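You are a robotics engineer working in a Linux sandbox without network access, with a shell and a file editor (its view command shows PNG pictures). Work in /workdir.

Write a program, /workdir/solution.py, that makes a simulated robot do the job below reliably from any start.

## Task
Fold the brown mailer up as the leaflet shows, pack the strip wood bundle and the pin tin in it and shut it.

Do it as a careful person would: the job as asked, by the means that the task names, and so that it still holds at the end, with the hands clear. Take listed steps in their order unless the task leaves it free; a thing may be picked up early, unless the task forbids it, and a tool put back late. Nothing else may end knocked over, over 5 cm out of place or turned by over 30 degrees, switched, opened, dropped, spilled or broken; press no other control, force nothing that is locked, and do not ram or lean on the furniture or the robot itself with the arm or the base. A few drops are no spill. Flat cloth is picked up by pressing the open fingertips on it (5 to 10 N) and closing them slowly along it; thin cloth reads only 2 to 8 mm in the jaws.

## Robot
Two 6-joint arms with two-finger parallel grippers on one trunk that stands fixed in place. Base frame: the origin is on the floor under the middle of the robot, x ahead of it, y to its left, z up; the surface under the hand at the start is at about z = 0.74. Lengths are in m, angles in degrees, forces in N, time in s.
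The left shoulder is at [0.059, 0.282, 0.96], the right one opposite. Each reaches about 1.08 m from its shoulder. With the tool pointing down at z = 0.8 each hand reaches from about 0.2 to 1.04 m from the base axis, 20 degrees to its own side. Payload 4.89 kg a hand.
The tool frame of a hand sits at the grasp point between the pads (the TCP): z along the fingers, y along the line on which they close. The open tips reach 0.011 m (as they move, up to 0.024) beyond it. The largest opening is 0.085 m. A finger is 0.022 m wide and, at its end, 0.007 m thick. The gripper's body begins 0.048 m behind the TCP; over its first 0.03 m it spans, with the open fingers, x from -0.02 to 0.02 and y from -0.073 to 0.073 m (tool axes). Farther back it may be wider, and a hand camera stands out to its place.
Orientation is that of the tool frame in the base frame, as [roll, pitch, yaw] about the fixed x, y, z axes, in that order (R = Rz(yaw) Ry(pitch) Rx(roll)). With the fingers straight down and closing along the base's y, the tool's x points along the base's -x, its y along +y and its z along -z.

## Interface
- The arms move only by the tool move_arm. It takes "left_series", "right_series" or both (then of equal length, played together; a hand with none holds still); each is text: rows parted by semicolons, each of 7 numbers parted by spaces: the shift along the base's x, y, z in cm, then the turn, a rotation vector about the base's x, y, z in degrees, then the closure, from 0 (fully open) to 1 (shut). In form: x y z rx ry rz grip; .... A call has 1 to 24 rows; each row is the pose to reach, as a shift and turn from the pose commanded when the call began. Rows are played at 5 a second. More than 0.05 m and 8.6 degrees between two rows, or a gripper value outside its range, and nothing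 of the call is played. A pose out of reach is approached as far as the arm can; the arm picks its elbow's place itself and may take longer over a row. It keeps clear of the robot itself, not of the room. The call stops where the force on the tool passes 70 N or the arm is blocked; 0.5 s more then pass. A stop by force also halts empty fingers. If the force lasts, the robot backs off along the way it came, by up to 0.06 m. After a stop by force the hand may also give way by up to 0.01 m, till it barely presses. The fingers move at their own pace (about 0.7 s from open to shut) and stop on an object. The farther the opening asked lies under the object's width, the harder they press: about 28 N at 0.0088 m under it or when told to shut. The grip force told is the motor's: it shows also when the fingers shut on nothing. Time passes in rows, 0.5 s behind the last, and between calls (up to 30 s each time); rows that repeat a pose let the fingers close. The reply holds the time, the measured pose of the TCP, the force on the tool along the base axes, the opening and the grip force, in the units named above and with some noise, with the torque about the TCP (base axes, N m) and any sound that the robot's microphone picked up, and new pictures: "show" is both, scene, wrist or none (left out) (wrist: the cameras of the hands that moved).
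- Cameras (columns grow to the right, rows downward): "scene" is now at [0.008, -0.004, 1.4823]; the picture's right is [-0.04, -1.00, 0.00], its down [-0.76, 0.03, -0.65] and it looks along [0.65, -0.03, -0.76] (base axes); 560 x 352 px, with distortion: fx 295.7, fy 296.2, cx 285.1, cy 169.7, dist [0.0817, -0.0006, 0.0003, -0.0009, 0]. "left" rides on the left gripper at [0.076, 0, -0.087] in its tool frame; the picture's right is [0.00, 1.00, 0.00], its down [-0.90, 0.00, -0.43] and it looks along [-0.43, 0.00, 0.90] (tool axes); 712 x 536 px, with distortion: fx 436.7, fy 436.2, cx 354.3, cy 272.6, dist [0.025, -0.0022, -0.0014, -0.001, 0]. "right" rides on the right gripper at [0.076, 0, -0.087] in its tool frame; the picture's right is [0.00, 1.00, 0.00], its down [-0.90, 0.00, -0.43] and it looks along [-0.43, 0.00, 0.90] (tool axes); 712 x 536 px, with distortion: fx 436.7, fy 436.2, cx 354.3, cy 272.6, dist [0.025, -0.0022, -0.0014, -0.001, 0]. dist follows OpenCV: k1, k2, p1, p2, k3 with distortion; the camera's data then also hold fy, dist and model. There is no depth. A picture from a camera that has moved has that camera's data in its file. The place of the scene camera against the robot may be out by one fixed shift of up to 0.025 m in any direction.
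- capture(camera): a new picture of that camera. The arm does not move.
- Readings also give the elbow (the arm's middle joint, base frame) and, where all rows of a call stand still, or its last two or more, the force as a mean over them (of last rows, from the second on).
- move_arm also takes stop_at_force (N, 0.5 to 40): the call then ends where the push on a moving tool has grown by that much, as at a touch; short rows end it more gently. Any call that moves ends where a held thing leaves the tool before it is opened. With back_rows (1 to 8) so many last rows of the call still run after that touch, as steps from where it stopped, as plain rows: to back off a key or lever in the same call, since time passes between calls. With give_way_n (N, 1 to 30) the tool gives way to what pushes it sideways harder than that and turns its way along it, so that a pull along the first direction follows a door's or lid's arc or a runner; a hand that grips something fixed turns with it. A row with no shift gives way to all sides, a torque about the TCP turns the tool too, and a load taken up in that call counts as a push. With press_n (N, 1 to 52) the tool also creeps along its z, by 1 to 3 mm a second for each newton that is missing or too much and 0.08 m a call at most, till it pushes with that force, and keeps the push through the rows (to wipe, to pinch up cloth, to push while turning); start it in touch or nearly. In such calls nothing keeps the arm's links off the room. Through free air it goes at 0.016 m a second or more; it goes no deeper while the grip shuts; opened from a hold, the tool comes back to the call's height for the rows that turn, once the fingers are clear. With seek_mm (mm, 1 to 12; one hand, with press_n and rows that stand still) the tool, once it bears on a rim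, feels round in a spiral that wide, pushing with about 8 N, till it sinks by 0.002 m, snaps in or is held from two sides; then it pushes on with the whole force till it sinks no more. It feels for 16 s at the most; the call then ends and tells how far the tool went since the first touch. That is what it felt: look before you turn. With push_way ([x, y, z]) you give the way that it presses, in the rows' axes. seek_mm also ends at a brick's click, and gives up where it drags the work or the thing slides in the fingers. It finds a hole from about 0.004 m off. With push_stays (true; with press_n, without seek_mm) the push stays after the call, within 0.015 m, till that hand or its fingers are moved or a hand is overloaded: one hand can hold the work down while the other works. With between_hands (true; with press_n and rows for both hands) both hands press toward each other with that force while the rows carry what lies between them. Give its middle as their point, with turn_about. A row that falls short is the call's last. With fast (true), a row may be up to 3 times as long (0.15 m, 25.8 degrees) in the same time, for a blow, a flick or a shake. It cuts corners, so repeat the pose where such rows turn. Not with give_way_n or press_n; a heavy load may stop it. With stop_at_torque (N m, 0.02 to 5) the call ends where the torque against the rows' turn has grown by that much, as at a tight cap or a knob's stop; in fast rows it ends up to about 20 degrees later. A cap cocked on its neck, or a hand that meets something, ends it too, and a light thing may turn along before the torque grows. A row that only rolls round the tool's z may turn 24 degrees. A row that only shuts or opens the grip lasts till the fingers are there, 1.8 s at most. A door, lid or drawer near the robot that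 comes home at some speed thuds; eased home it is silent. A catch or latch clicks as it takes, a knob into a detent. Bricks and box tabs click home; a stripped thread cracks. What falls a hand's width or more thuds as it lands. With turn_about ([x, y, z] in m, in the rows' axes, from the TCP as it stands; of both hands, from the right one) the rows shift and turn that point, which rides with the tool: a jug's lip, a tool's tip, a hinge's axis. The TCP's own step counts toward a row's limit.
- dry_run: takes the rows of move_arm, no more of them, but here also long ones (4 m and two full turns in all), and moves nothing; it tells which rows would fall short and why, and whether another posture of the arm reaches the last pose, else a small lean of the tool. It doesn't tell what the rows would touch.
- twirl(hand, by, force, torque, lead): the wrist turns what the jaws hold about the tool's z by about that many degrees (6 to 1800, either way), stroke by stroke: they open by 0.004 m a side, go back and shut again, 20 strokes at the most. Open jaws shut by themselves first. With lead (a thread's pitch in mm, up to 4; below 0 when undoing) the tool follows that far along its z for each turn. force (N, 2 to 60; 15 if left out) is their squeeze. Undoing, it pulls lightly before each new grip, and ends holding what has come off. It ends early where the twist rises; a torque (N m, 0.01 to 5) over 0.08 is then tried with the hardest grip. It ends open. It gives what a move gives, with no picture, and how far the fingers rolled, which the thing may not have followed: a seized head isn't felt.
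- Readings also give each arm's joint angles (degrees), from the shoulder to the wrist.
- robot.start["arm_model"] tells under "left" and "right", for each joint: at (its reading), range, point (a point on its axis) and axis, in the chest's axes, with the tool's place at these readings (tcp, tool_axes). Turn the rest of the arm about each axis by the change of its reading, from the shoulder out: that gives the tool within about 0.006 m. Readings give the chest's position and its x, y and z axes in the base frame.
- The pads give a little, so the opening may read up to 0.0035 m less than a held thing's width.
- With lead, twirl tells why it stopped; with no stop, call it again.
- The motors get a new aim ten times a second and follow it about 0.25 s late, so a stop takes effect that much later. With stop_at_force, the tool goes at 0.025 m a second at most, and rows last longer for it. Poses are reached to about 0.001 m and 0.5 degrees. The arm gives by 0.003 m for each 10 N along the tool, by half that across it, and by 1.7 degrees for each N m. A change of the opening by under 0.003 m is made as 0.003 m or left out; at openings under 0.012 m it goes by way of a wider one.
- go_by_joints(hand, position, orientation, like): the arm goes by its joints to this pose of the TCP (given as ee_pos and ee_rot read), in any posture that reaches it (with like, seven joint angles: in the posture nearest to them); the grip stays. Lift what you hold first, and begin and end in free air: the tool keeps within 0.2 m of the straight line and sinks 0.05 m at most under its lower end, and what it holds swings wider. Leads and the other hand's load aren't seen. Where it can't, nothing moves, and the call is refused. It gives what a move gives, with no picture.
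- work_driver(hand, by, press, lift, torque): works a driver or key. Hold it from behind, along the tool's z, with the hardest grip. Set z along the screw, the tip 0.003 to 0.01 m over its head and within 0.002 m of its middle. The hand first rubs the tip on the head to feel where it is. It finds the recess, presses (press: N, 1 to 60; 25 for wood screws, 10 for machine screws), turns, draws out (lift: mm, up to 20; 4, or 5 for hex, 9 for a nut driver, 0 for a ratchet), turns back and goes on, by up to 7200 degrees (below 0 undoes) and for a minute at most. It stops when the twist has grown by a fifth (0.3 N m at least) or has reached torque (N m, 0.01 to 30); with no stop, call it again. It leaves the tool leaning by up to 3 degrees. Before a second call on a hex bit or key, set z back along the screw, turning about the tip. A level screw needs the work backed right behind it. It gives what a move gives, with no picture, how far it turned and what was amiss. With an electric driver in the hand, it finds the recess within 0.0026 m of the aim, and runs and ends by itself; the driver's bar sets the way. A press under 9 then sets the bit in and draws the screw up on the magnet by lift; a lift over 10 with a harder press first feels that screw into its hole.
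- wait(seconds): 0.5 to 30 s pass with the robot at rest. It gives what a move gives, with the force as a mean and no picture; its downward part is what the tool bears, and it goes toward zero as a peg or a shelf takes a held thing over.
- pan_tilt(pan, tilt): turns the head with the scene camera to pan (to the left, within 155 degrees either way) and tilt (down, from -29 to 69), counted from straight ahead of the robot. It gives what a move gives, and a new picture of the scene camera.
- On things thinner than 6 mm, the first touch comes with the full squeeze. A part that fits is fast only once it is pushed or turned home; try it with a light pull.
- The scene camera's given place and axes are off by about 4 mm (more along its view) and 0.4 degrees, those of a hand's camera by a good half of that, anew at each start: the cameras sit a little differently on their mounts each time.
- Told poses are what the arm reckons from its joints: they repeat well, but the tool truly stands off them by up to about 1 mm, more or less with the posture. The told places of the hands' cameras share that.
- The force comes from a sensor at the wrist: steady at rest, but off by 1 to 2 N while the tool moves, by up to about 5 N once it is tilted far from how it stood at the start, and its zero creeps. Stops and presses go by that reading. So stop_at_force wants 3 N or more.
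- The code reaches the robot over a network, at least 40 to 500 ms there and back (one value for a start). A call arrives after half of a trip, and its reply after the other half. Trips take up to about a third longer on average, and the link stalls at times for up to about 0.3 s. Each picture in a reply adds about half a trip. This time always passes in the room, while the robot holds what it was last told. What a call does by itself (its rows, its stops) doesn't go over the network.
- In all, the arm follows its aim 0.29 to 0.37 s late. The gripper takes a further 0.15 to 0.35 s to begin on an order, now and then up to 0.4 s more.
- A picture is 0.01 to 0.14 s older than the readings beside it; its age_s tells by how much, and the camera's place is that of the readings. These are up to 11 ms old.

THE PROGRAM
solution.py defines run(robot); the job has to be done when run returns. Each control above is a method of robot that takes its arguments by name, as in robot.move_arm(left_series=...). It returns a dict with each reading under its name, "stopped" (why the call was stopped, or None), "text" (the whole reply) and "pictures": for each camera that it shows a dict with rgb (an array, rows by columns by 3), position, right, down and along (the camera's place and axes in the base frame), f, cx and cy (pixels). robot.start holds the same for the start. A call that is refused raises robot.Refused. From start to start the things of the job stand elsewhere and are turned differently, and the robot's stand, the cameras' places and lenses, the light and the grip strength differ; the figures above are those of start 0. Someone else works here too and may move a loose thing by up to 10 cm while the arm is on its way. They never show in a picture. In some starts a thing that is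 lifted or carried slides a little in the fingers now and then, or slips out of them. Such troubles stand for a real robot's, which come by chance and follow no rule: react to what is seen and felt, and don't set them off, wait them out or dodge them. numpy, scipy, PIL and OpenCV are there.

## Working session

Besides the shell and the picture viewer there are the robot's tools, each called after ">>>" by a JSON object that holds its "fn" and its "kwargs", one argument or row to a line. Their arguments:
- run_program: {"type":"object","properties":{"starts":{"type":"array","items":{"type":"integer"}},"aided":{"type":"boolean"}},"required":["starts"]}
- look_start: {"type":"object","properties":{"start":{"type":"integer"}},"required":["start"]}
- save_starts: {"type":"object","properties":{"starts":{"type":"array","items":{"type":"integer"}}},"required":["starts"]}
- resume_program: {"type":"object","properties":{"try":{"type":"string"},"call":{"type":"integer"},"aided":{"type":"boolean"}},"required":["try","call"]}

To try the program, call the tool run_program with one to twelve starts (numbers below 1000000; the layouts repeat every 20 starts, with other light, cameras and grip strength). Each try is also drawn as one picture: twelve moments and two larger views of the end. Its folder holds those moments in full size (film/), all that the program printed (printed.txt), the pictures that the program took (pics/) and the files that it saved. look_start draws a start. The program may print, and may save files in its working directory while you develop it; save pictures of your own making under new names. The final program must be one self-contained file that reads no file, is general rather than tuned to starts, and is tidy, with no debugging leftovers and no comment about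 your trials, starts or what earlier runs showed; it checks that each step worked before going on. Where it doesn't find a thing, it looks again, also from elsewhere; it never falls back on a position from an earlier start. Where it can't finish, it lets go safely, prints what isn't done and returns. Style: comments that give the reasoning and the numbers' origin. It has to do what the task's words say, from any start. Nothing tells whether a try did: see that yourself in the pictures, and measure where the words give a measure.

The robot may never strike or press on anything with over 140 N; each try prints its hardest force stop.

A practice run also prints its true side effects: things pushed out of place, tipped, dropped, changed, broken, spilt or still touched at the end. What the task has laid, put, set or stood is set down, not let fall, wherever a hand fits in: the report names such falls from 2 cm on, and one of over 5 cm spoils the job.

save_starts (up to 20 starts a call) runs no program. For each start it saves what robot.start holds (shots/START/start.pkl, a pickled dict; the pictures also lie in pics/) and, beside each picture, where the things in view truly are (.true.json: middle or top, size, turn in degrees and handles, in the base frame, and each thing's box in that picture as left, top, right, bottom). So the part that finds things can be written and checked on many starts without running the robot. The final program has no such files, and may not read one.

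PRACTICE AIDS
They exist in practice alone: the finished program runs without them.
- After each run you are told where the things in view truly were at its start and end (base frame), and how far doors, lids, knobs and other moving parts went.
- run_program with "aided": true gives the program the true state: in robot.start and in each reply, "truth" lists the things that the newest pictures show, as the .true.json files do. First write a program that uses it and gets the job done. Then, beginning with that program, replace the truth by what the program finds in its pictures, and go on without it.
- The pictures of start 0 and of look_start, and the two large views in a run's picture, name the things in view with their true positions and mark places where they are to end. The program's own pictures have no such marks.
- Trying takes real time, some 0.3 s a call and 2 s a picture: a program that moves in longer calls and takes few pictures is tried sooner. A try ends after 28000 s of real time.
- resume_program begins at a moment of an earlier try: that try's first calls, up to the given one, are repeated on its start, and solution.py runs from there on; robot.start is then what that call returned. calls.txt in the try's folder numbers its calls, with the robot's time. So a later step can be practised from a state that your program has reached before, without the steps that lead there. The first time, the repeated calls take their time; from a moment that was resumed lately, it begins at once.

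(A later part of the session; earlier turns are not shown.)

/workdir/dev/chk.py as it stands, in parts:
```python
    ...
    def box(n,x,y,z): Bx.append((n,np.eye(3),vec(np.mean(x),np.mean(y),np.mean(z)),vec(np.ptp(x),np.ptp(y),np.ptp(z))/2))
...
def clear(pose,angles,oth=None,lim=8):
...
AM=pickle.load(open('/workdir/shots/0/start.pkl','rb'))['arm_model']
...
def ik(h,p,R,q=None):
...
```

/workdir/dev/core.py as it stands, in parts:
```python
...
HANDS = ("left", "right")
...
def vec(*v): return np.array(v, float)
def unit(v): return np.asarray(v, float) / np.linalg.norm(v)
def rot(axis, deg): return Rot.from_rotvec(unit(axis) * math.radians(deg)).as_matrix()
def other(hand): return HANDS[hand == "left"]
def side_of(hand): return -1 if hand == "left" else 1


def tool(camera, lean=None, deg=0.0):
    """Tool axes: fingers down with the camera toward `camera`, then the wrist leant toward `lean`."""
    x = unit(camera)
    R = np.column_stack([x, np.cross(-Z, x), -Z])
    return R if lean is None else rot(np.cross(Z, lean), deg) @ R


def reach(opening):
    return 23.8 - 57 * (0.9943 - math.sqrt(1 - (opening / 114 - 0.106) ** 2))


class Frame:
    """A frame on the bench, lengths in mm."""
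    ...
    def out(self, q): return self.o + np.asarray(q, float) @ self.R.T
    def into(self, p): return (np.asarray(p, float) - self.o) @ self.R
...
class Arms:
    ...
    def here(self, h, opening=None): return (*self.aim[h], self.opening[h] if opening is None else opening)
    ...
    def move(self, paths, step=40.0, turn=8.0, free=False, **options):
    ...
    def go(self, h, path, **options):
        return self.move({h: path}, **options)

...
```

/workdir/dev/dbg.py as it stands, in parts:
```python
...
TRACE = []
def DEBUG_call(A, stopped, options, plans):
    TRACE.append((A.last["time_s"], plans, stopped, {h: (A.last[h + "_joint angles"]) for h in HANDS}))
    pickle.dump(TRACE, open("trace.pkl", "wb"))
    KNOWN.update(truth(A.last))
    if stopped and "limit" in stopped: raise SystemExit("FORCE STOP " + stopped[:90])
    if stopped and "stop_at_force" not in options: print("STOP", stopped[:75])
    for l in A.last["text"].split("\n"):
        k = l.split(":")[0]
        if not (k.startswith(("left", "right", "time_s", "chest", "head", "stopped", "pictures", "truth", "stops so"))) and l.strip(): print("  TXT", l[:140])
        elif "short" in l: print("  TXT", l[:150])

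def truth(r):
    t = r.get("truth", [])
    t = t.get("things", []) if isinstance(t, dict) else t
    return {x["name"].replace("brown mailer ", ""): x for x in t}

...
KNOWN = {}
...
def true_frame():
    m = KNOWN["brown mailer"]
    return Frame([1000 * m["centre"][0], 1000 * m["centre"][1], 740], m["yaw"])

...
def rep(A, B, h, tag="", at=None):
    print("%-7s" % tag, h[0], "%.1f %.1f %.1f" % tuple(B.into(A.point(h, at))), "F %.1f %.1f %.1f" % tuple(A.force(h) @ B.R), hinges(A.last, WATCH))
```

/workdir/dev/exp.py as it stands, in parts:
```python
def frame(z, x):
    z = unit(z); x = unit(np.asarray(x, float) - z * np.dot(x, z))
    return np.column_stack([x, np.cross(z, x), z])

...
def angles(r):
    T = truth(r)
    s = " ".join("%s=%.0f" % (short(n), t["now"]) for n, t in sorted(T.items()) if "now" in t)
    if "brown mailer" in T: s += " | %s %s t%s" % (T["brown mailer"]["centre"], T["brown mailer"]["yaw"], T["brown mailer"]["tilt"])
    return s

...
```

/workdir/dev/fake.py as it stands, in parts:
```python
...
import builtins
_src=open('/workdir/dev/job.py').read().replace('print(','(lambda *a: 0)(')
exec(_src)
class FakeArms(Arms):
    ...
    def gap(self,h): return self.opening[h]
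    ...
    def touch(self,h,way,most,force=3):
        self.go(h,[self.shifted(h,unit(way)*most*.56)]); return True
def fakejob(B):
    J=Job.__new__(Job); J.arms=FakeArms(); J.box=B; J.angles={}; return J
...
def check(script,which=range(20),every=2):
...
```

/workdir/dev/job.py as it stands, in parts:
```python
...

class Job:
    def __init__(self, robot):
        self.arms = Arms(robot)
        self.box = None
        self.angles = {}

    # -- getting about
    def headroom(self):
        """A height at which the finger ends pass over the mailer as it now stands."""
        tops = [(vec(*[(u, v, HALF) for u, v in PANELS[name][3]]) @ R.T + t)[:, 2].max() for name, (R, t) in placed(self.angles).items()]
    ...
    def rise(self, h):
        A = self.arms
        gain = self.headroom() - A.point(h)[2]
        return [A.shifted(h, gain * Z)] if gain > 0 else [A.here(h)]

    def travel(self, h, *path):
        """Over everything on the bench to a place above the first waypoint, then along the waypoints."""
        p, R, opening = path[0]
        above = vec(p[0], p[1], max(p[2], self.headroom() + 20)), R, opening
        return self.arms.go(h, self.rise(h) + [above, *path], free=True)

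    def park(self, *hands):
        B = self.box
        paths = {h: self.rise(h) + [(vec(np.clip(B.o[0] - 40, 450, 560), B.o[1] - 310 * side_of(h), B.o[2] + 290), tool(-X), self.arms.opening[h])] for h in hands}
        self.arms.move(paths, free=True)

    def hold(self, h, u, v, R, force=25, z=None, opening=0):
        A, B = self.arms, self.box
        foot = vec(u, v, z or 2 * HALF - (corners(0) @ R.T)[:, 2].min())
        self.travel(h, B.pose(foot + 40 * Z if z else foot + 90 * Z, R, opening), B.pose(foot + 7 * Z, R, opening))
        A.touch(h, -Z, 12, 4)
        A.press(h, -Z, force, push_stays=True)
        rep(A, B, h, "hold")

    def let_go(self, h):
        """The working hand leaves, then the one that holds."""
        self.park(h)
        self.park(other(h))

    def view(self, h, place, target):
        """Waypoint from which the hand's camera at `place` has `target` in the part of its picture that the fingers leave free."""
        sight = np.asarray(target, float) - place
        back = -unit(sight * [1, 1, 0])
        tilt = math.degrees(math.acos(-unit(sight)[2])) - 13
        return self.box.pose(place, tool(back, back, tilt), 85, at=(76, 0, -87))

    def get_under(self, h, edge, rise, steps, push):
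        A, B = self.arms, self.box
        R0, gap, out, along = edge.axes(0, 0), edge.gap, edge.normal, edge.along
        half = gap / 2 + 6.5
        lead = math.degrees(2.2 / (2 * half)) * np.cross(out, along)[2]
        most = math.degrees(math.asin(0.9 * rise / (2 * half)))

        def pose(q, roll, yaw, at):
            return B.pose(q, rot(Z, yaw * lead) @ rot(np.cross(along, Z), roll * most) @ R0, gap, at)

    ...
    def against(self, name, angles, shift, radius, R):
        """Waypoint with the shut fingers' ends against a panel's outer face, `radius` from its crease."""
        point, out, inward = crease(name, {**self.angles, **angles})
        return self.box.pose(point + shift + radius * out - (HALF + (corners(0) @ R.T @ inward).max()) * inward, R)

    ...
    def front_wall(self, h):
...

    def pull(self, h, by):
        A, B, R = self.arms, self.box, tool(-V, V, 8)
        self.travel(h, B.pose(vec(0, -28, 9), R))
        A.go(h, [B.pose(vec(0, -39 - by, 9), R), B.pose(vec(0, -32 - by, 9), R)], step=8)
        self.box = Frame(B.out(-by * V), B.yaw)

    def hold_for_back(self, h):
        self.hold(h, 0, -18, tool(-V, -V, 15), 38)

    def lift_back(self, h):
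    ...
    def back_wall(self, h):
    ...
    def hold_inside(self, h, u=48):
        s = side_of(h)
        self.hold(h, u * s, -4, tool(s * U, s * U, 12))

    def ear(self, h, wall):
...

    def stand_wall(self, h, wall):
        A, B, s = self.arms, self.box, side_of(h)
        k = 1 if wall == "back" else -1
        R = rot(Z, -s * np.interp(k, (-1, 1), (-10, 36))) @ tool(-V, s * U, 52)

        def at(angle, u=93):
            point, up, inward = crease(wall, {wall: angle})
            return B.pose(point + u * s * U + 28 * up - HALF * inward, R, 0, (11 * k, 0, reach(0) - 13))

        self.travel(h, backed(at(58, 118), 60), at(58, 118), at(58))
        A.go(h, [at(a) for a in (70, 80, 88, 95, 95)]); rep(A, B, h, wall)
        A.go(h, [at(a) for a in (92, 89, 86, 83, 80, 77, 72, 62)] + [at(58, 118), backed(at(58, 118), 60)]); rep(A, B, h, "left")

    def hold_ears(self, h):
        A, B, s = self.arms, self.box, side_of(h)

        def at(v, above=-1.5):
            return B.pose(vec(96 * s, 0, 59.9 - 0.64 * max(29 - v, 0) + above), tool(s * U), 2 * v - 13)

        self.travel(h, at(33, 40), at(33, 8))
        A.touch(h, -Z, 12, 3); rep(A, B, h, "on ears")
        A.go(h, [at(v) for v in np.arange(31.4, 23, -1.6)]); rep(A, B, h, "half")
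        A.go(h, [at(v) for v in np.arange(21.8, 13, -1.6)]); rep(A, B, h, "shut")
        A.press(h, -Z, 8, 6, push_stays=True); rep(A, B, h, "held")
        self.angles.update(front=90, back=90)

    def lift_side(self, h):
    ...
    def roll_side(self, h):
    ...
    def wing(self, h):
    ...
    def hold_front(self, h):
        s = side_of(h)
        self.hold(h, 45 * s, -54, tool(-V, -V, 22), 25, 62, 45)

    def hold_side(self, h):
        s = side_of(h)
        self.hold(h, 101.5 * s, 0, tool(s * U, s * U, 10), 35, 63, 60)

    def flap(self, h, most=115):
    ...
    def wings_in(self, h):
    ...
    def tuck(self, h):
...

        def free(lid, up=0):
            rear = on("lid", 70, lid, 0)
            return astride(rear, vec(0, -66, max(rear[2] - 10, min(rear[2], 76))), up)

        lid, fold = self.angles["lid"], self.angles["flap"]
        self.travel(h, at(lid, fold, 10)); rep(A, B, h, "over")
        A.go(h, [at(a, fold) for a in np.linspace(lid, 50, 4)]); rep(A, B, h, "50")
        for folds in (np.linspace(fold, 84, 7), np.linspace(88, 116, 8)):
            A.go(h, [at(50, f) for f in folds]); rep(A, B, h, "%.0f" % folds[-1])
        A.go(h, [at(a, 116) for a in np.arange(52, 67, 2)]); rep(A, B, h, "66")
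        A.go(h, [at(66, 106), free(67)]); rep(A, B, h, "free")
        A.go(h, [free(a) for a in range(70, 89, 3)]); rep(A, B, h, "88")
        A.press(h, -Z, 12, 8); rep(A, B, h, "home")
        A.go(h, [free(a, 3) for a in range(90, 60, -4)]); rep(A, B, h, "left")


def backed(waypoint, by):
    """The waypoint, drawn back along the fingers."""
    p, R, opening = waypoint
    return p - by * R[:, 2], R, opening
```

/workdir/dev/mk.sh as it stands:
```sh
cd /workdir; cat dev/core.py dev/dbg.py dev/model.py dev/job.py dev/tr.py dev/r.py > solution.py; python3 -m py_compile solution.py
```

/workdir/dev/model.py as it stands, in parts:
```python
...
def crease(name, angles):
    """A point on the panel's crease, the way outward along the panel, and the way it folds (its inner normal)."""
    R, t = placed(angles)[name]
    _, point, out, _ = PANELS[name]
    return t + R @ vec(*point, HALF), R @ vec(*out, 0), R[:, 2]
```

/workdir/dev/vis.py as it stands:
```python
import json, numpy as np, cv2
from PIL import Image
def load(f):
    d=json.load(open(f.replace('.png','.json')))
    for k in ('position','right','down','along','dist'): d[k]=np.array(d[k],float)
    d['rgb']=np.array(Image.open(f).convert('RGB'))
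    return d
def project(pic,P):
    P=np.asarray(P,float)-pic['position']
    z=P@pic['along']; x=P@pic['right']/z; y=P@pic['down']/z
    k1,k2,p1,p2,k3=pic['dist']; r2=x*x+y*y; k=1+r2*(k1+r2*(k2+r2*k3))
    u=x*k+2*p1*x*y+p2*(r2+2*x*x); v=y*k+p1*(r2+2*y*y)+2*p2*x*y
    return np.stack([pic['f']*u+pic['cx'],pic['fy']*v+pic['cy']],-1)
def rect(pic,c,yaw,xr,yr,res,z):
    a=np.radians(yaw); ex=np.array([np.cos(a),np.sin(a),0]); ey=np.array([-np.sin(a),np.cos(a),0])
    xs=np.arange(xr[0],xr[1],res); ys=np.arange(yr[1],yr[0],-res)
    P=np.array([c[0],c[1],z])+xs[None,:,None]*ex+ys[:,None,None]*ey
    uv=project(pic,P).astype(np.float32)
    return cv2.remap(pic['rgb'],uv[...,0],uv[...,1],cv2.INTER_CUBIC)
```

View /workdir/tmp/a.png

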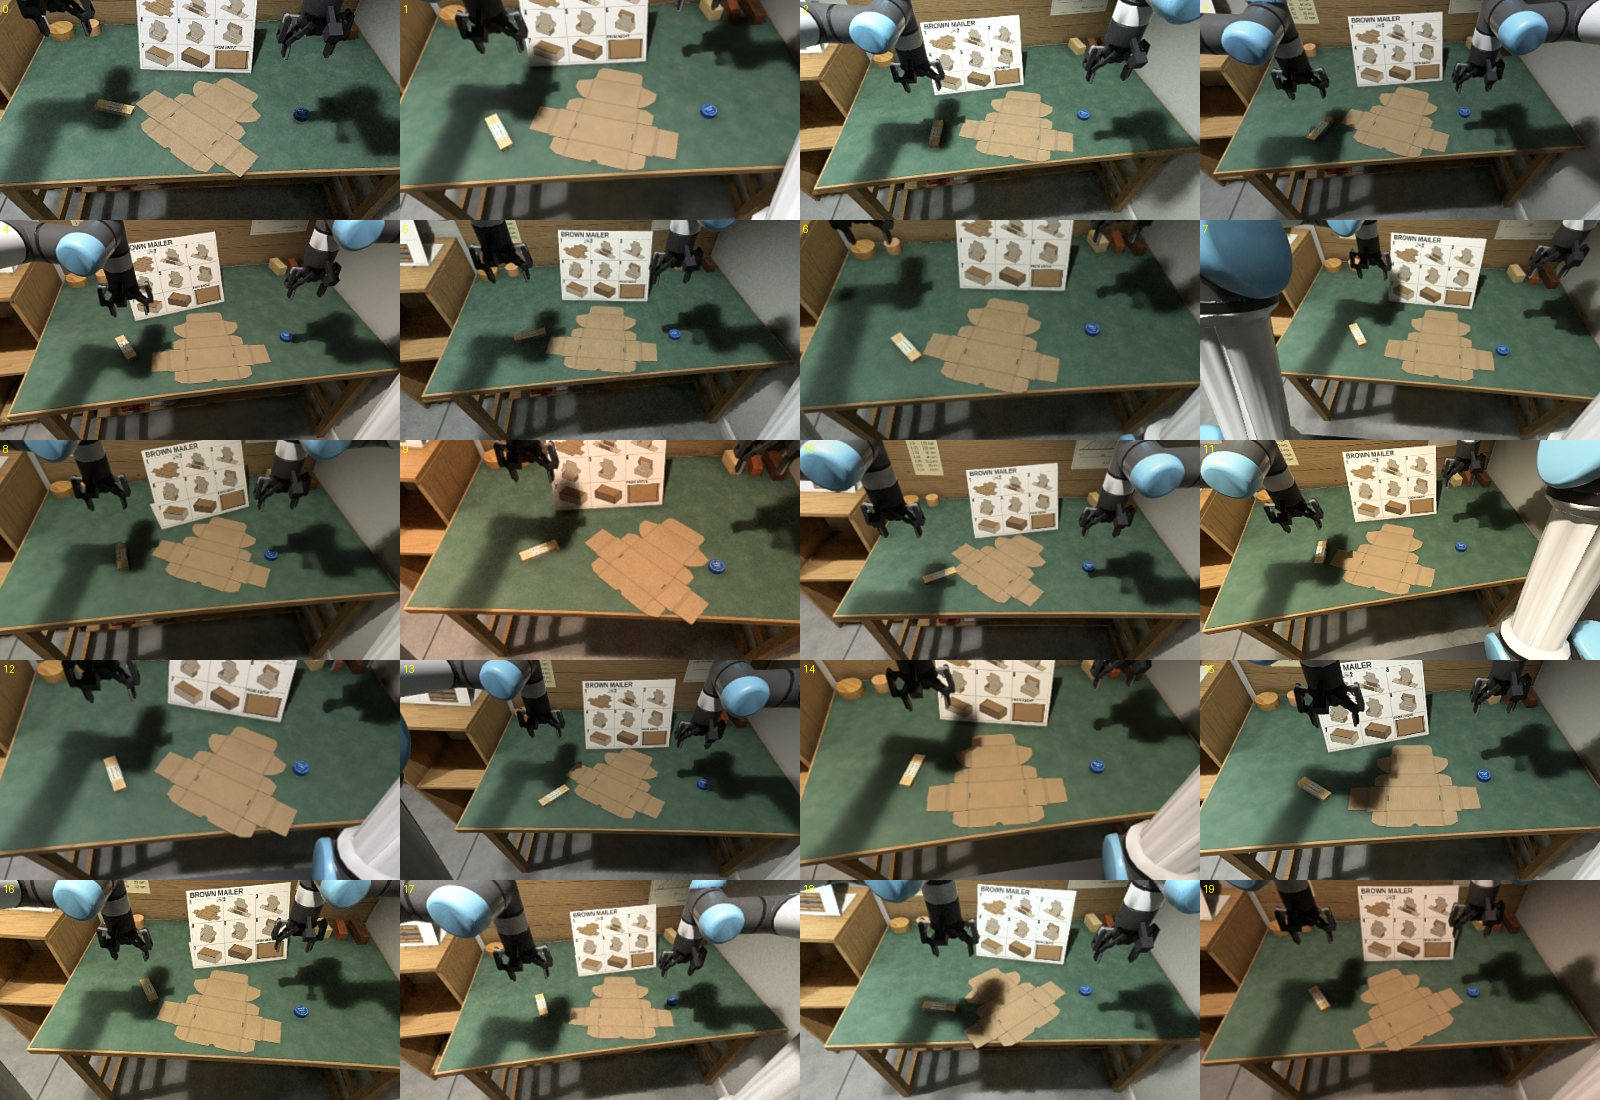

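```bash
cd /workdir && for r in 021_start4 024_start4 030_start4 033_start4 034_start4 037_start4 038_start4; do echo $r $(ls runs/$r/pics/*.png | xargs -n1 basename | tr '\n' ' '); done; tail -3 runs/038_start4/calls.txt | cut -c1-200; python3 - <<'E'
from PIL import Image
import glob
fs=[]
for r in '021_start4 024_start4 033_start4 034_start4 037_start4 038_start4'.split():
    f=[x for x in sorted(glob.glob(f'/workdir/runs/{r}/pics/*.png')) if 'scene' not in x][-1]; fs.append(f)
W=Image.new('RGB',(3*712,2*536))
for i,f in enumerate(fs): W.paste(Image.open(f).convert('RGB'),((i%3)*712,(i//3)*536))
W.save('/workdir/tmp/a.png'); print(fs)
E
```

```text
021_start4 000_left.png 000_right.png 000_scene.png 001_scene.png 061_right.png
024_start4 065_scene.png 096_left.png 114_left.png
030_start4 151_scene.png 164_left.png 167_right.png
033_start4 172_scene.png 208_left.png
034_start4 212_scene.png 215_left.png 236_right.png 247_right.png
037_start4 252_scene.png 255_left.png 270_left.png 284_left.png 305_left.png
038_start4 287_scene.png 290_left.png 310_left.png
252 593.8 s move_arm
253 593.9 s capture
254 596.2 s move_arm
['/workdir/runs/021_start4/pics/061_right.png', '/workdir/runs/024_start4/pics/114_left.png', '/workdir/runs/033_start4/pics/208_left.png', '/workdir/runs/034_start4/pics/247_right.png', '/workdir/runs/037_start4/pics/305_left.png', '/workdir/runs/038_start4/pics/310_left.png']
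```

View /workdir/tmp/a.png

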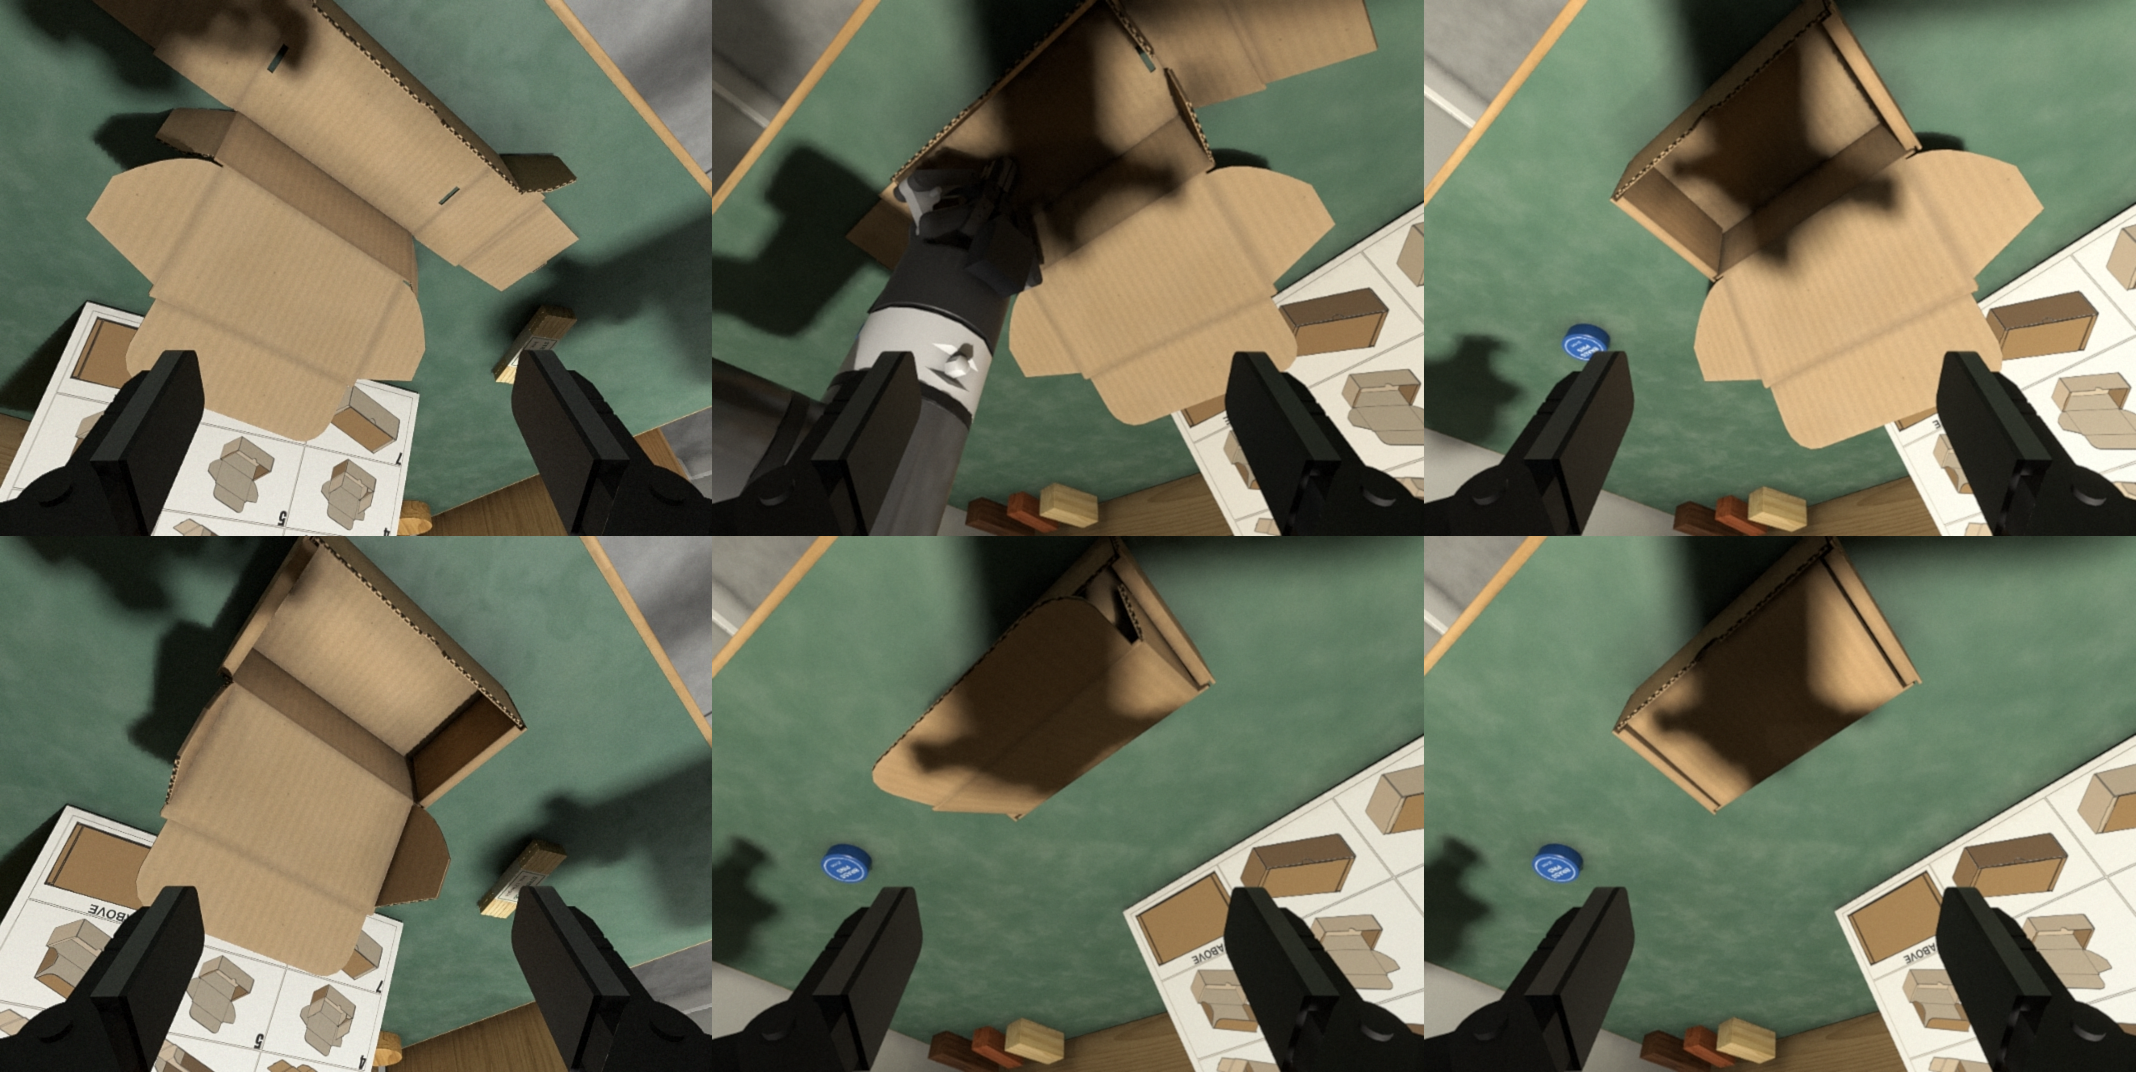

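```bash
cd /workdir && cat > tmp/c5.py <<'E'
exec(open('/workdir/dev/fake.py').read())
print(np.array(AM['left']['range']).tolist())
G=[(430,-110),(430,0),(530,-80),(600,-170),(640,-140),(640,0),(700,60),(700,-100),(660,60)]
def layouts():
    for i,(x,y) in enumerate(G): yield i,Frame([x,y,740],-90)
def script(J):
    A=J.arms; w='right'; o='left'
    A.tag='front'; J.front_wall(w); J.let_go(w)
    A.tag='back'; J.hold_for_back(o); J.lift_back(w); J.back_wall(w); J.let_go(w)
    for h in HANDS:
        J.angles.update({h+' front ear':-39,h+' back ear':-39})
        A.tag='ears'; J.hold_inside(other(h)); J.ear(h,'front'); J.ear(h,'back'); J.let_go(h)
    for h in HANDS:
        A.tag='lift'; J.hold_inside(other(h)); J.lift_side(h); J.let_go(h)
        A.tag='roll'; J.hold_ears(other(h)); J.roll_side(h); J.let_go(h)
    for h in HANDS:
        A.tag='wing'; J.hold_inside(other(h),35); J.wing(h); J.let_go(h)
    A.tag='flap'; J.hold_front(o); J.flap(w); J.let_go(w); A.tag='wings'; J.wings_in(w); J.let_go(w); A.tag='tuck'; J.hold_side(o); J.tuck(w)
import sys
check(script,[int(a) for a in sys.argv[1:]],4)
E
(time python3 tmp/c5.py 0 1 2 3 4) > tmp/o1 2>&1 & python3 tmp/c5.py 5 6 7 8 > tmp/o2 2>&1; wait; cat tmp/o1 tmp/o2
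```

```text
[[-170.0, 170.0], [-95.0, 112.0], [0.0, 0.0], [2.0, 164.0], [-66.0, 273.0], [-170.0, 170.0], [-175.0, 175.0]]
park         elbow 85@0,85@1,85@2 limit 80@0 sing 90@0 low 382@4 arms 454@0
front        elbow 65@4,68@3,92@2 limit 56@4 sing 63@1 low 106@0 arms 55@0
back         elbow 35@4,52@3,66@2 limit 44@4 sing 57@1 low 77@2 arms 82@0
ears         elbow 70@4,78@3,98@2 limit 57@3 sing 38@3 low 69@2 arms 143@2
lift         elbow 74@4,76@3,97@2 limit 54@0 sing 60@2 low 112@3 arms 138@2
roll         elbow 66@4,69@3,94@2 limit 64@4 sing 90@0 low 121@1 arms 70@4
wing         elbow 20@4,39@3,63@2 limit 43@4 sing 39@3 low 112@2 arms 148@1
flap         elbow 71@4,80@3,87@2 limit 63@0 sing 55@0 low 164@1 arms 89@3
wings        elbow 98@3,99@4,113@0 limit 73@4 sing 45@0 low 161@0 arms 242@3
tuck         elbow 81@4,81@3,92@2 limit 58@1 sing 68@1 low 167@2 arms 44@2

real	0m5.525s
user	0m5.330s
sys	0m0.047s
[[-170.0, 170.0], [-95.0, 112.0], [0.0, 0.0], [2.0, 164.0], [-66.0, 273.0], [-170.0, 170.0], [-175.0, 175.0]]
park         elbow 85@5,85@6,85@7 limit 80@5 sing 90@5 low 382@5 arms 454@5
front        elbow 56@7,74@6,82@8 limit 52@7 sing 63@7 low 106@5 arms 55@5
back         elbow -1@6,-1@7,-1@8 limit 29@8 sing 57@7 low 77@8 arms 82@8
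ears         elbow 67@7,69@6,77@8 limit 53@7 sing 38@8 low 69@7 arms 143@8
lift         elbow 64@7,74@6,80@8 limit 61@7 sing 60@6 low 112@7 arms 152@6
roll         elbow 65@7,67@6,75@8 limit 61@7 sing 90@6 low 121@6 arms 71@6
wing         elbow -1@6,-1@7,-1@8 limit 36@7 sing 42@7 low 112@8 arms 148@8
flap         elbow 36@6,51@7,55@8 limit 51@6 sing 55@7 low 164@8 arms 89@8
wings        elbow 76@6,83@8,89@7 limit 72@7 sing 45@8 low 161@8 arms 242@6
tuck         elbow 42@6,53@8,65@7 limit 56@6 sing 73@8 low 172@5 arms 44@6
```

```bash
cd /workdir && cat > tmp/c6.py <<'E'
exec(open('/workdir/dev/fake.py').read())
import sys; sys.path.insert(0,'/workdir/dev')
import vis
# table edge per layout
for i,B in layouts():
    pic=vis.load(f'/workdir/shots/{i}/pics/000_scene.png')
    im=vis.rect(pic,B.o[:2]/1000,-90,(-.8,.8),(-.4,.6),.002,.74).astype(float)
    g=(im[...,1]>1.08*im[...,0])&(im[...,1]>1.02*im[...,2])
    g=cv2.morphologyEx(g.astype(np.uint8),cv2.MORPH_OPEN,np.ones((7,7)))
    n,l,st,_=cv2.connectedComponentsWithStats(g); k=[j for j in range(1,n) if st[j,4]>4000]
    pts=np.argwhere(np.isin(l,k))[:,::-1].astype(np.float32); pts=np.c_[pts[:,0]*2-800,600-pts[:,1]*2].astype(np.float32)
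    H=cv2.convexHull(pts)
    def far(d,o=(0,0)):
        t=0
        while cv2.pointPolygonTest(H,(float(o[0]+d[0]*t),float(o[1]+d[1]*t)),False)>=0: t+=2
        return t
    print(i,B.o[:2],'front',far((0,-1),(-200,0)),far((0,-1)),far((0,-1),(200,0)),'left',far((-1,0)),'right',far((1,0)))
J=fakejob(O); J.angles={h+" "+n:90 for h in HANDS for n in ("outer","top","inner","front ear","back ear")}
J.angles.update({"front":90,"back":90,"lid":-38})
up=crease("lid",J.angles)[1]; s=1
for k in (0.8,0.5,0.25,0):
  for yaw in (0,):
    tilt=rot(U,-k*math.degrees(math.atan2(up[1],up[2])))
    for a in (-20,40,90,140,160):
        w=J.against('right wing',{'right wing':a},40*up,32,tilt@rot(Z,yaw-s*np.interp(a,(0,160),(-12,12)))@tool(-V,s*U,45))
        q,ok=ik('right',Frame([650,50,740],-90).out(w[0]),rot(Z,-90)@w[1])
        print(k,a,ok,int(q[3]),clear(w,{**J.angles,'right wing':max(a,0)},None,6))
E
python3 tmp/c6.py
```

```text
0 [615.   1.] front 146 144 144 left 632 right 738
1 [487. -27.] front 120 118 118 left 648 right 600
2 [ 632. -118.] front 136 136 136 left 668 right 690
3 [637. -11.] front 130 130 132 left 620 right 724
4 [ 635. -137.] front 126 126 126 left 670 right 676
5 [632. -63.] front 128 126 126 left 632 right 730
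6 [479.  11.] front 120 120 120 left 606 right 750
7 [534. -75.] front 116 116 116 left 688 right 676
8 [ 645. -105.] front 160 162 162 left 730 right 630Traceback (most recent call last):
  File "/workdir/tmp/c6.py", line 17, in <module>
    print(i,B.o[:2],'front',far((0,-1),(-200,0)),far((0,-1)),far((0,-1),(200,0)),'left',far((-1,0)),'right',far((1,0)))
                            ~~~^^^^^^^^^^^^^^^^^
  File "/workdir/tmp/c6.py", line 15, in far
    while cv2.pointPolygonTest(H,(float(o[0]+d[0]*t),float(o[1]+d[1]*t)),False)>=0: t+=2
          ~~~~~~~~~~~~~~~~~~~~^^^^^^^^^^^^^^^^^^^^^^^^^^^^^^^^^^^^^^^^^^^^^^^^^
cv2.error: OpenCV(4.12.0) /io/opencv/modules/imgproc/src/geometry.cpp:105: error: (-215:Assertion failed) total >= 0 && (depth == CV_32S || depth == CV_32F) in function 'pointPolygonTest'
```

```bash
cd /workdir && sed -i 's/g=(im\[...,1\]>1.08\*im\[...,0\])&(im\[...,1\]>1.02\*im\[...,2\])/c=np.log((im[...,1]+4)\/(im[...,0]+4)); ref=np.median(c[200:320,150:650]); g=(c>np.percentile(c[200:320,150:650],60)-.12)\&(im[...,1]>1.02*im[...,2])/' tmp/c6.py && python3 tmp/c6.py | tail -n +10
```

```text
9 [499. -92.] front 156 156 156 left 702 right 660
10 [698.  56.] front 200 200 198 left 548 right 798
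11 [550.  -4.] front 126 126 126 left 608 right 718
12 [ 428. -107.] front 130 128 128 left 688 right 544
13 [592. -23.] front 194 192 192 left 586 right 754
14 [428. -46.] front 106 106 104 left 612 right 654
15 [538. -83.] front 142 142 144 left 710 right 636
16 [538. -11.] front 126 126 126 left 626 right 726
17 [ 595. -174.] front 140 138 138 left 698 right 646
18 [580. -63.] front 130 132 132 left 672 right 678
19 [527. -79.] front 128 130 132 left 708 right 640
0.8 -20 True 47 right wing:link5
0.8 40 True 62 right wing:tip2,fing1
0.8 90 True 72 right wing:tip1,fing0
0.8 140 True 76 right wing:tip0,fing1
0.8 160 True 76 right wing:tip0,fing1
0.5 -20 True 60 right wing:fing5,link-1
0.5 40 True 72 right wing:tip3,fing1
0.5 90 True 81 right wing:tip1,fing0
0.5 140 True 84 right wing:tip1,fing1
0.5 160 True 84 right wing:tip0,fing2
0.25 -20 True 69 right wing:fing1,link-6
0.25 40 True 80 right wing:tip4,fing0
0.25 90 True 88 right wing:tip1,fing0
0.25 140 True 90 right wing:tip0,fing3
0.25 160 True 90 right wing:tip0,fing3
0 -20 True 77 right wing:fing-2,link-8
0 40 True 87 right wing:tip4,fing0
0 90 True 94 right wing:tip1,fing0
0 140 True 96 right wing:tip0,fing3
0 160 True 96 right wing:tip0,fing3
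```

```bash
cd /workdir && cp -r dev dev_c4
python3 - <<'E'
import re
s=open('/workdir/dev/job.py').read()
a=s.index('    def park(self'); b=s.index('    def hold(self')
s=s[:a]+'''    def park(self, *hands, camera=(290, -60, 400), toward=(0, 40), tilt=16):
        """The hands wait high beside the mailer, open, their cameras on it."""
        desk, paths = Frame(self.box.o, SQUARE), {}
        for h in hands:
            place = vec(*camera) * [side_of(h), 1, 1]
            back = unit(vec(place[0] - side_of(h) * toward[0], place[1] - toward[1], 0))
            paths[h] = self.rise(h) + [desk.pose(place, tool(back, back, tilt), 85, CAMERA)]
        self.arms.move(paths, free=True)

'''+s[b:]
a=s.index('    def view(self'); b=s.index('    def get_under(self')
s=s[:a]+s[b:]
a=s.index('    def pull(self'); b=s.index('    def hold_for_back(self')
s=s[:a]+s[b:]
a=s.index('    def stand_wall(self'); b=s.index('    def hold_ears(self')
s=s[:a]+s[b:]
a=s.index('\n\ndef backed(')
s=s[:a]+'''
    def drag(self, h, goal):
        A, B = self.arms, self.box
        self.hold(h, 0, 0, tool(-V), 8, opening=85)
        foot = B.into(A.aim[h][0])
        turn = (goal.yaw - B.yaw + 180) % 360 - 180
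        frames = [Frame(B.o + k * (goal.o - B.o), B.yaw + k * turn) for k in (1, 1, 1)]
        A.go(h, [F.pose(foot, tool(-V), 85, (0, 0, 0)) for F in frames], step=8, turn=4, press_n=8, push_way=[0.0, 0.0, -1.0])
        self.box = goal
        rep(A, goal, h, "dragged")

    def take(self, h, thing, camera):
        A = self.arms
        along = thing.frame.R[:, 0] * np.sign(np.dot(thing.frame.R[:, 0], camera)) if thing.length > thing.width else camera

        def at(z, opening):
            return BASE.pose(thing.frame.o + z * Z, tool(along), opening, (0, 0, reach(thing.width)))

        wide = min(thing.width + 32, 85)
        self.travel(h, at(75, wide))
        self.hover(h, thing)
        A.go(h, [at(24, wide)])
        if A.go(h, [at(2.5, wide)], step=5, stop_at_force=6):
            return False
        A.go(h, [at(2.5, thing.width - 6)] * 2)
        rep(A, self.box, h, "grip %.1f %.0f" % (A.gap(h), A.last[h + "_finger_force"]))
        return abs(A.gap(h) - thing.width + 1) < 4

    def carry(self, h, thing, places, camera):
        A = self.arms
        at = (0, 0, reach(thing.width) + 2.5)
        R = A.aim[h][1]
        path = [BASE.pose(p, tool(camera) if i and camera is not None else R, A.opening[h], at) for i, p in enumerate(places)]
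        A.carrying = True
        stopped = A.go(h, path, step=25)
        rep(A, self.box, h, "over %.1f" % A.gap(h))
        held = not stopped and A.gap(h) > thing.width - 4.5 and A.touch(h, -Z, 20, 3)
        rep(A, self.box, h, "down %.1f" % A.gap(h))
        A.carrying = False
        A.go(h, [A.here(h, thing.width + 8)] * 2)
        return held

    def set_aside(self, thing):
        h, s = thing.hand, side_of(thing.hand)
        desk = Frame(self.station.o, SQUARE)
        goal = desk.out(vec(s * (300 + thing.length / 2), np.clip(desk.into(thing.frame.o)[1], 0, 120), 0))
        if self.take(h, thing, unit(desk.R @ vec(s, -1, 0))):
            self.carry(h, thing, [thing.frame.o + 9 * Z, goal + 9 * Z], None)
        self.park(h)

    def pack(self, thing, v, camera):
        h, B = thing.hand, self.box
        if self.take(h, thing, camera):
            start = B.into(thing.frame.o)
            beside = vec(np.sign(start[0]) * (120 + thing.length / 2 + 30), v, 0)
            self.carry(h, thing, [B.out(p) for p in (start + 12 * Z, beside + 12 * Z, beside + 78 * Z, vec(0, v, 78), vec(0, v, 14))], camera)

    def push_back(self, h):
        A, B = self.arms, self.box

        def at(v, z):
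            return B.pose(vec(0, v, z), tool(-V), 60)

        self.travel(h, at(-31, 30))
        A.go(h, [at(-31, 7)], step=5, stop_at_force=5)
        A.go(h, [at(1, 7), at(1, 7), at(-6, 7)], step=6)
        rep(A, B, h, "pushed")
'''+s[a:]
s=s.replace('''class Job:
''','''class Thing:
    def __init__(self, name, hand, length, width, height):
        self.name, self.hand, self.length, self.width, self.height = name, hand, length, width, height
        self.frame = None


BASE = Frame((0, 0, 0), 0)
SQUARE = -90
CAMERA = (76, 0, -87)


class Job:
''').replace('''        self.angles = {}

''','''        self.angles = {}
        self.bundle, self.tin = Thing("strip wood bundle", "left", 130, 36, 17), Thing("pin tin", "right", 50, 50, 18)

''',1)
s=s.replace('print(','log(')
open('/workdir/dev/job.py','w').write(s)

s=open('/workdir/dev/dbg.py').read()
s=s.replace('''    TRACE.append((A.last["time_s"], plans, stopped, {h: (A.last[h + "_joint angles"]) for h in HANDS}))
    pickle.dump(TRACE, open("trace.pkl", "wb"))
''','')
s=s.replace('print("STOP"','both("STOP"').replace('print("  TXT"','both("  TXT"').replace('print("%-7s" % tag,','log("%5.0f %-7s" % (A.last["time_s"], tag),')
s+='''
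def log(*a):
    with open("log.txt", "a") as f: print(*a, file=f)
def both(*a):
    print(*a); log(*a)
'''
open('/workdir/dev/dbg.py','w').write(s)
E
cat > dev/tr.py <<'E'


def sync(J, r=None):
    KNOWN.update(truth(r or J.arms.last))
    J.box = true_frame()
    for n, t in KNOWN.items():
        if "now" in t: J.angles[n.replace(" wall", "").replace("lid wing", "wing").replace("tuck ", "")] = t["now"]
    for th in (J.bundle, J.tin):
        if th.name in KNOWN:
            t = KNOWN[th.name]; th.frame = Frame([1000 * t["centre"][0], 1000 * t["centre"][1], 1000 * t["foot_top_z"][0]], t["yaw"])


def state(J):
    a = lambda *ns: "/".join("%.0f" % J.angles.get(n, 0) for n in ns)
    return "%.0f,%.0f,%.0f W%s E%s L%s R%s G%s LF%s" % (*J.box.o[:2], J.box.yaw, a("front", "back"), a("left front ear", "left back ear", "right front ear", "right back ear"),
        a("left outer", "left top", "left inner"), a("right outer", "right top", "right inner"), a("left wing", "right wing"), a("lid", "flap"))


def look(J, tag=""):
    for h in HANDS: sync(J, J.arms.robot.capture(camera=h))
    both("%4.0f %-8s" % (J.arms.last["time_s"], tag), state(J))


def items(J):
    both("   items", *["%s %.0f" % (J.box.into(t.frame.o).round(), t.frame.yaw - J.box.yaw) for t in (J.bundle, J.tin)])


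Job.hover = lambda J, h, thing: sync(J, J.arms.robot.capture(camera=h))


def need(ok, what):
    if not ok: raise SystemExit("FAILED " + what)
E
cat > dev/r.py <<'E'
def run(robot):
    J = Job(robot); a = J.angles
    KNOWN.update(truth(robot.start)); sync(J)
    J.station = Frame((min(J.box.o[0], 610), np.clip(J.box.o[1], -120, 120), 740), SQUARE)
    J.park(*HANDS, camera=(150, -130, 420), toward=(150, 100), tilt=0); look(J, "front")
    J.park(*HANDS); look(J, "side"); sync(J, robot.capture(camera="scene")); items(J)
    for t in (J.bundle, J.tin):
        if min(np.linalg.norm((t.frame.o - F.o)[:2]) for F in (J.box, J.station)) - t.length / 2 < 280:
            J.set_aside(t); sync(J, robot.capture(camera="scene")); items(J)
    for k in range(2):
        if abs(J.box.yaw - SQUARE) > 6 or np.linalg.norm(J.box.o - J.station.o) > 15:
            J.drag("right", J.station); J.park(*HANDS); look(J, "drag")
    need(abs(J.box.yaw - SQUARE) < 8, "drag")
    w, o = "right", "left"
    J.front_wall(w); J.let_go(w); look(J, "front"); need(a["front"] > 65, "front")
    J.hold_for_back(o); J.lift_back(w); J.back_wall(w); J.let_go(w); look(J, "back"); need(a["back"] > 65, "back")
    for h in HANDS:
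        J.hold_inside(other(h)); J.ear(h, "front"); J.ear(h, "back"); J.let_go(h); look(J, "ears")
        need(min(a[h + " front ear"], a[h + " back ear"]) > 60, "ears")
    for h in HANDS:
        J.hold_inside(other(h)); J.lift_side(h); J.let_go(h); look(J, "lift"); need(a[h + " outer"] > 20, "lift")
    for h in HANDS:
        J.hold_ears(other(h)) if h == "left" else J.hold_inside(other(h), 35)
        J.roll_side(h); J.let_go(h); look(J, "roll"); need(a[h + " outer"] > 85 and a[h + " inner"] > 75, "roll")
    for h in HANDS:
        J.hold_inside(other(h), 35); J.wing(h); J.let_go(h); look(J, "wing"); need(a[h + " wing"] > 60, "wing")
    sync(J, robot.capture(camera="scene"))
    J.pack(J.bundle, 4, -J.box.R @ U); J.park("left"); look(J, "bundle"); items(J)
    J.push_back("left"); J.park("left"); look(J, "push"); items(J)
    J.pack(J.tin, -16, -J.box.R @ V); J.park("right"); look(J, "tin"); items(J)
    J.hold_front(o); J.flap(w); J.let_go(w); look(J, "flap"); need(a["flap"] > 40, "flap")
    J.wings_in(w); J.park(*HANDS); look(J, "wings in"); need(a["lid"] > 30, "wings in")
    J.hold_side(o); J.tuck(w); J.let_go(w); look(J, "tuck"); items(J)
E
sed -i 's/np.linspace(88, 116, 8)/np.linspace(88, 119, 8)/; s/at(a, 116)/at(a, 119)/' dev/job.py; sed -i "s/.replace('print(','(lambda \*a: 0)(')/.replace('log(','(lambda *a: 0)(')/" dev/fake.py; sh dev/mk.sh
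```

```text
(no output)
```

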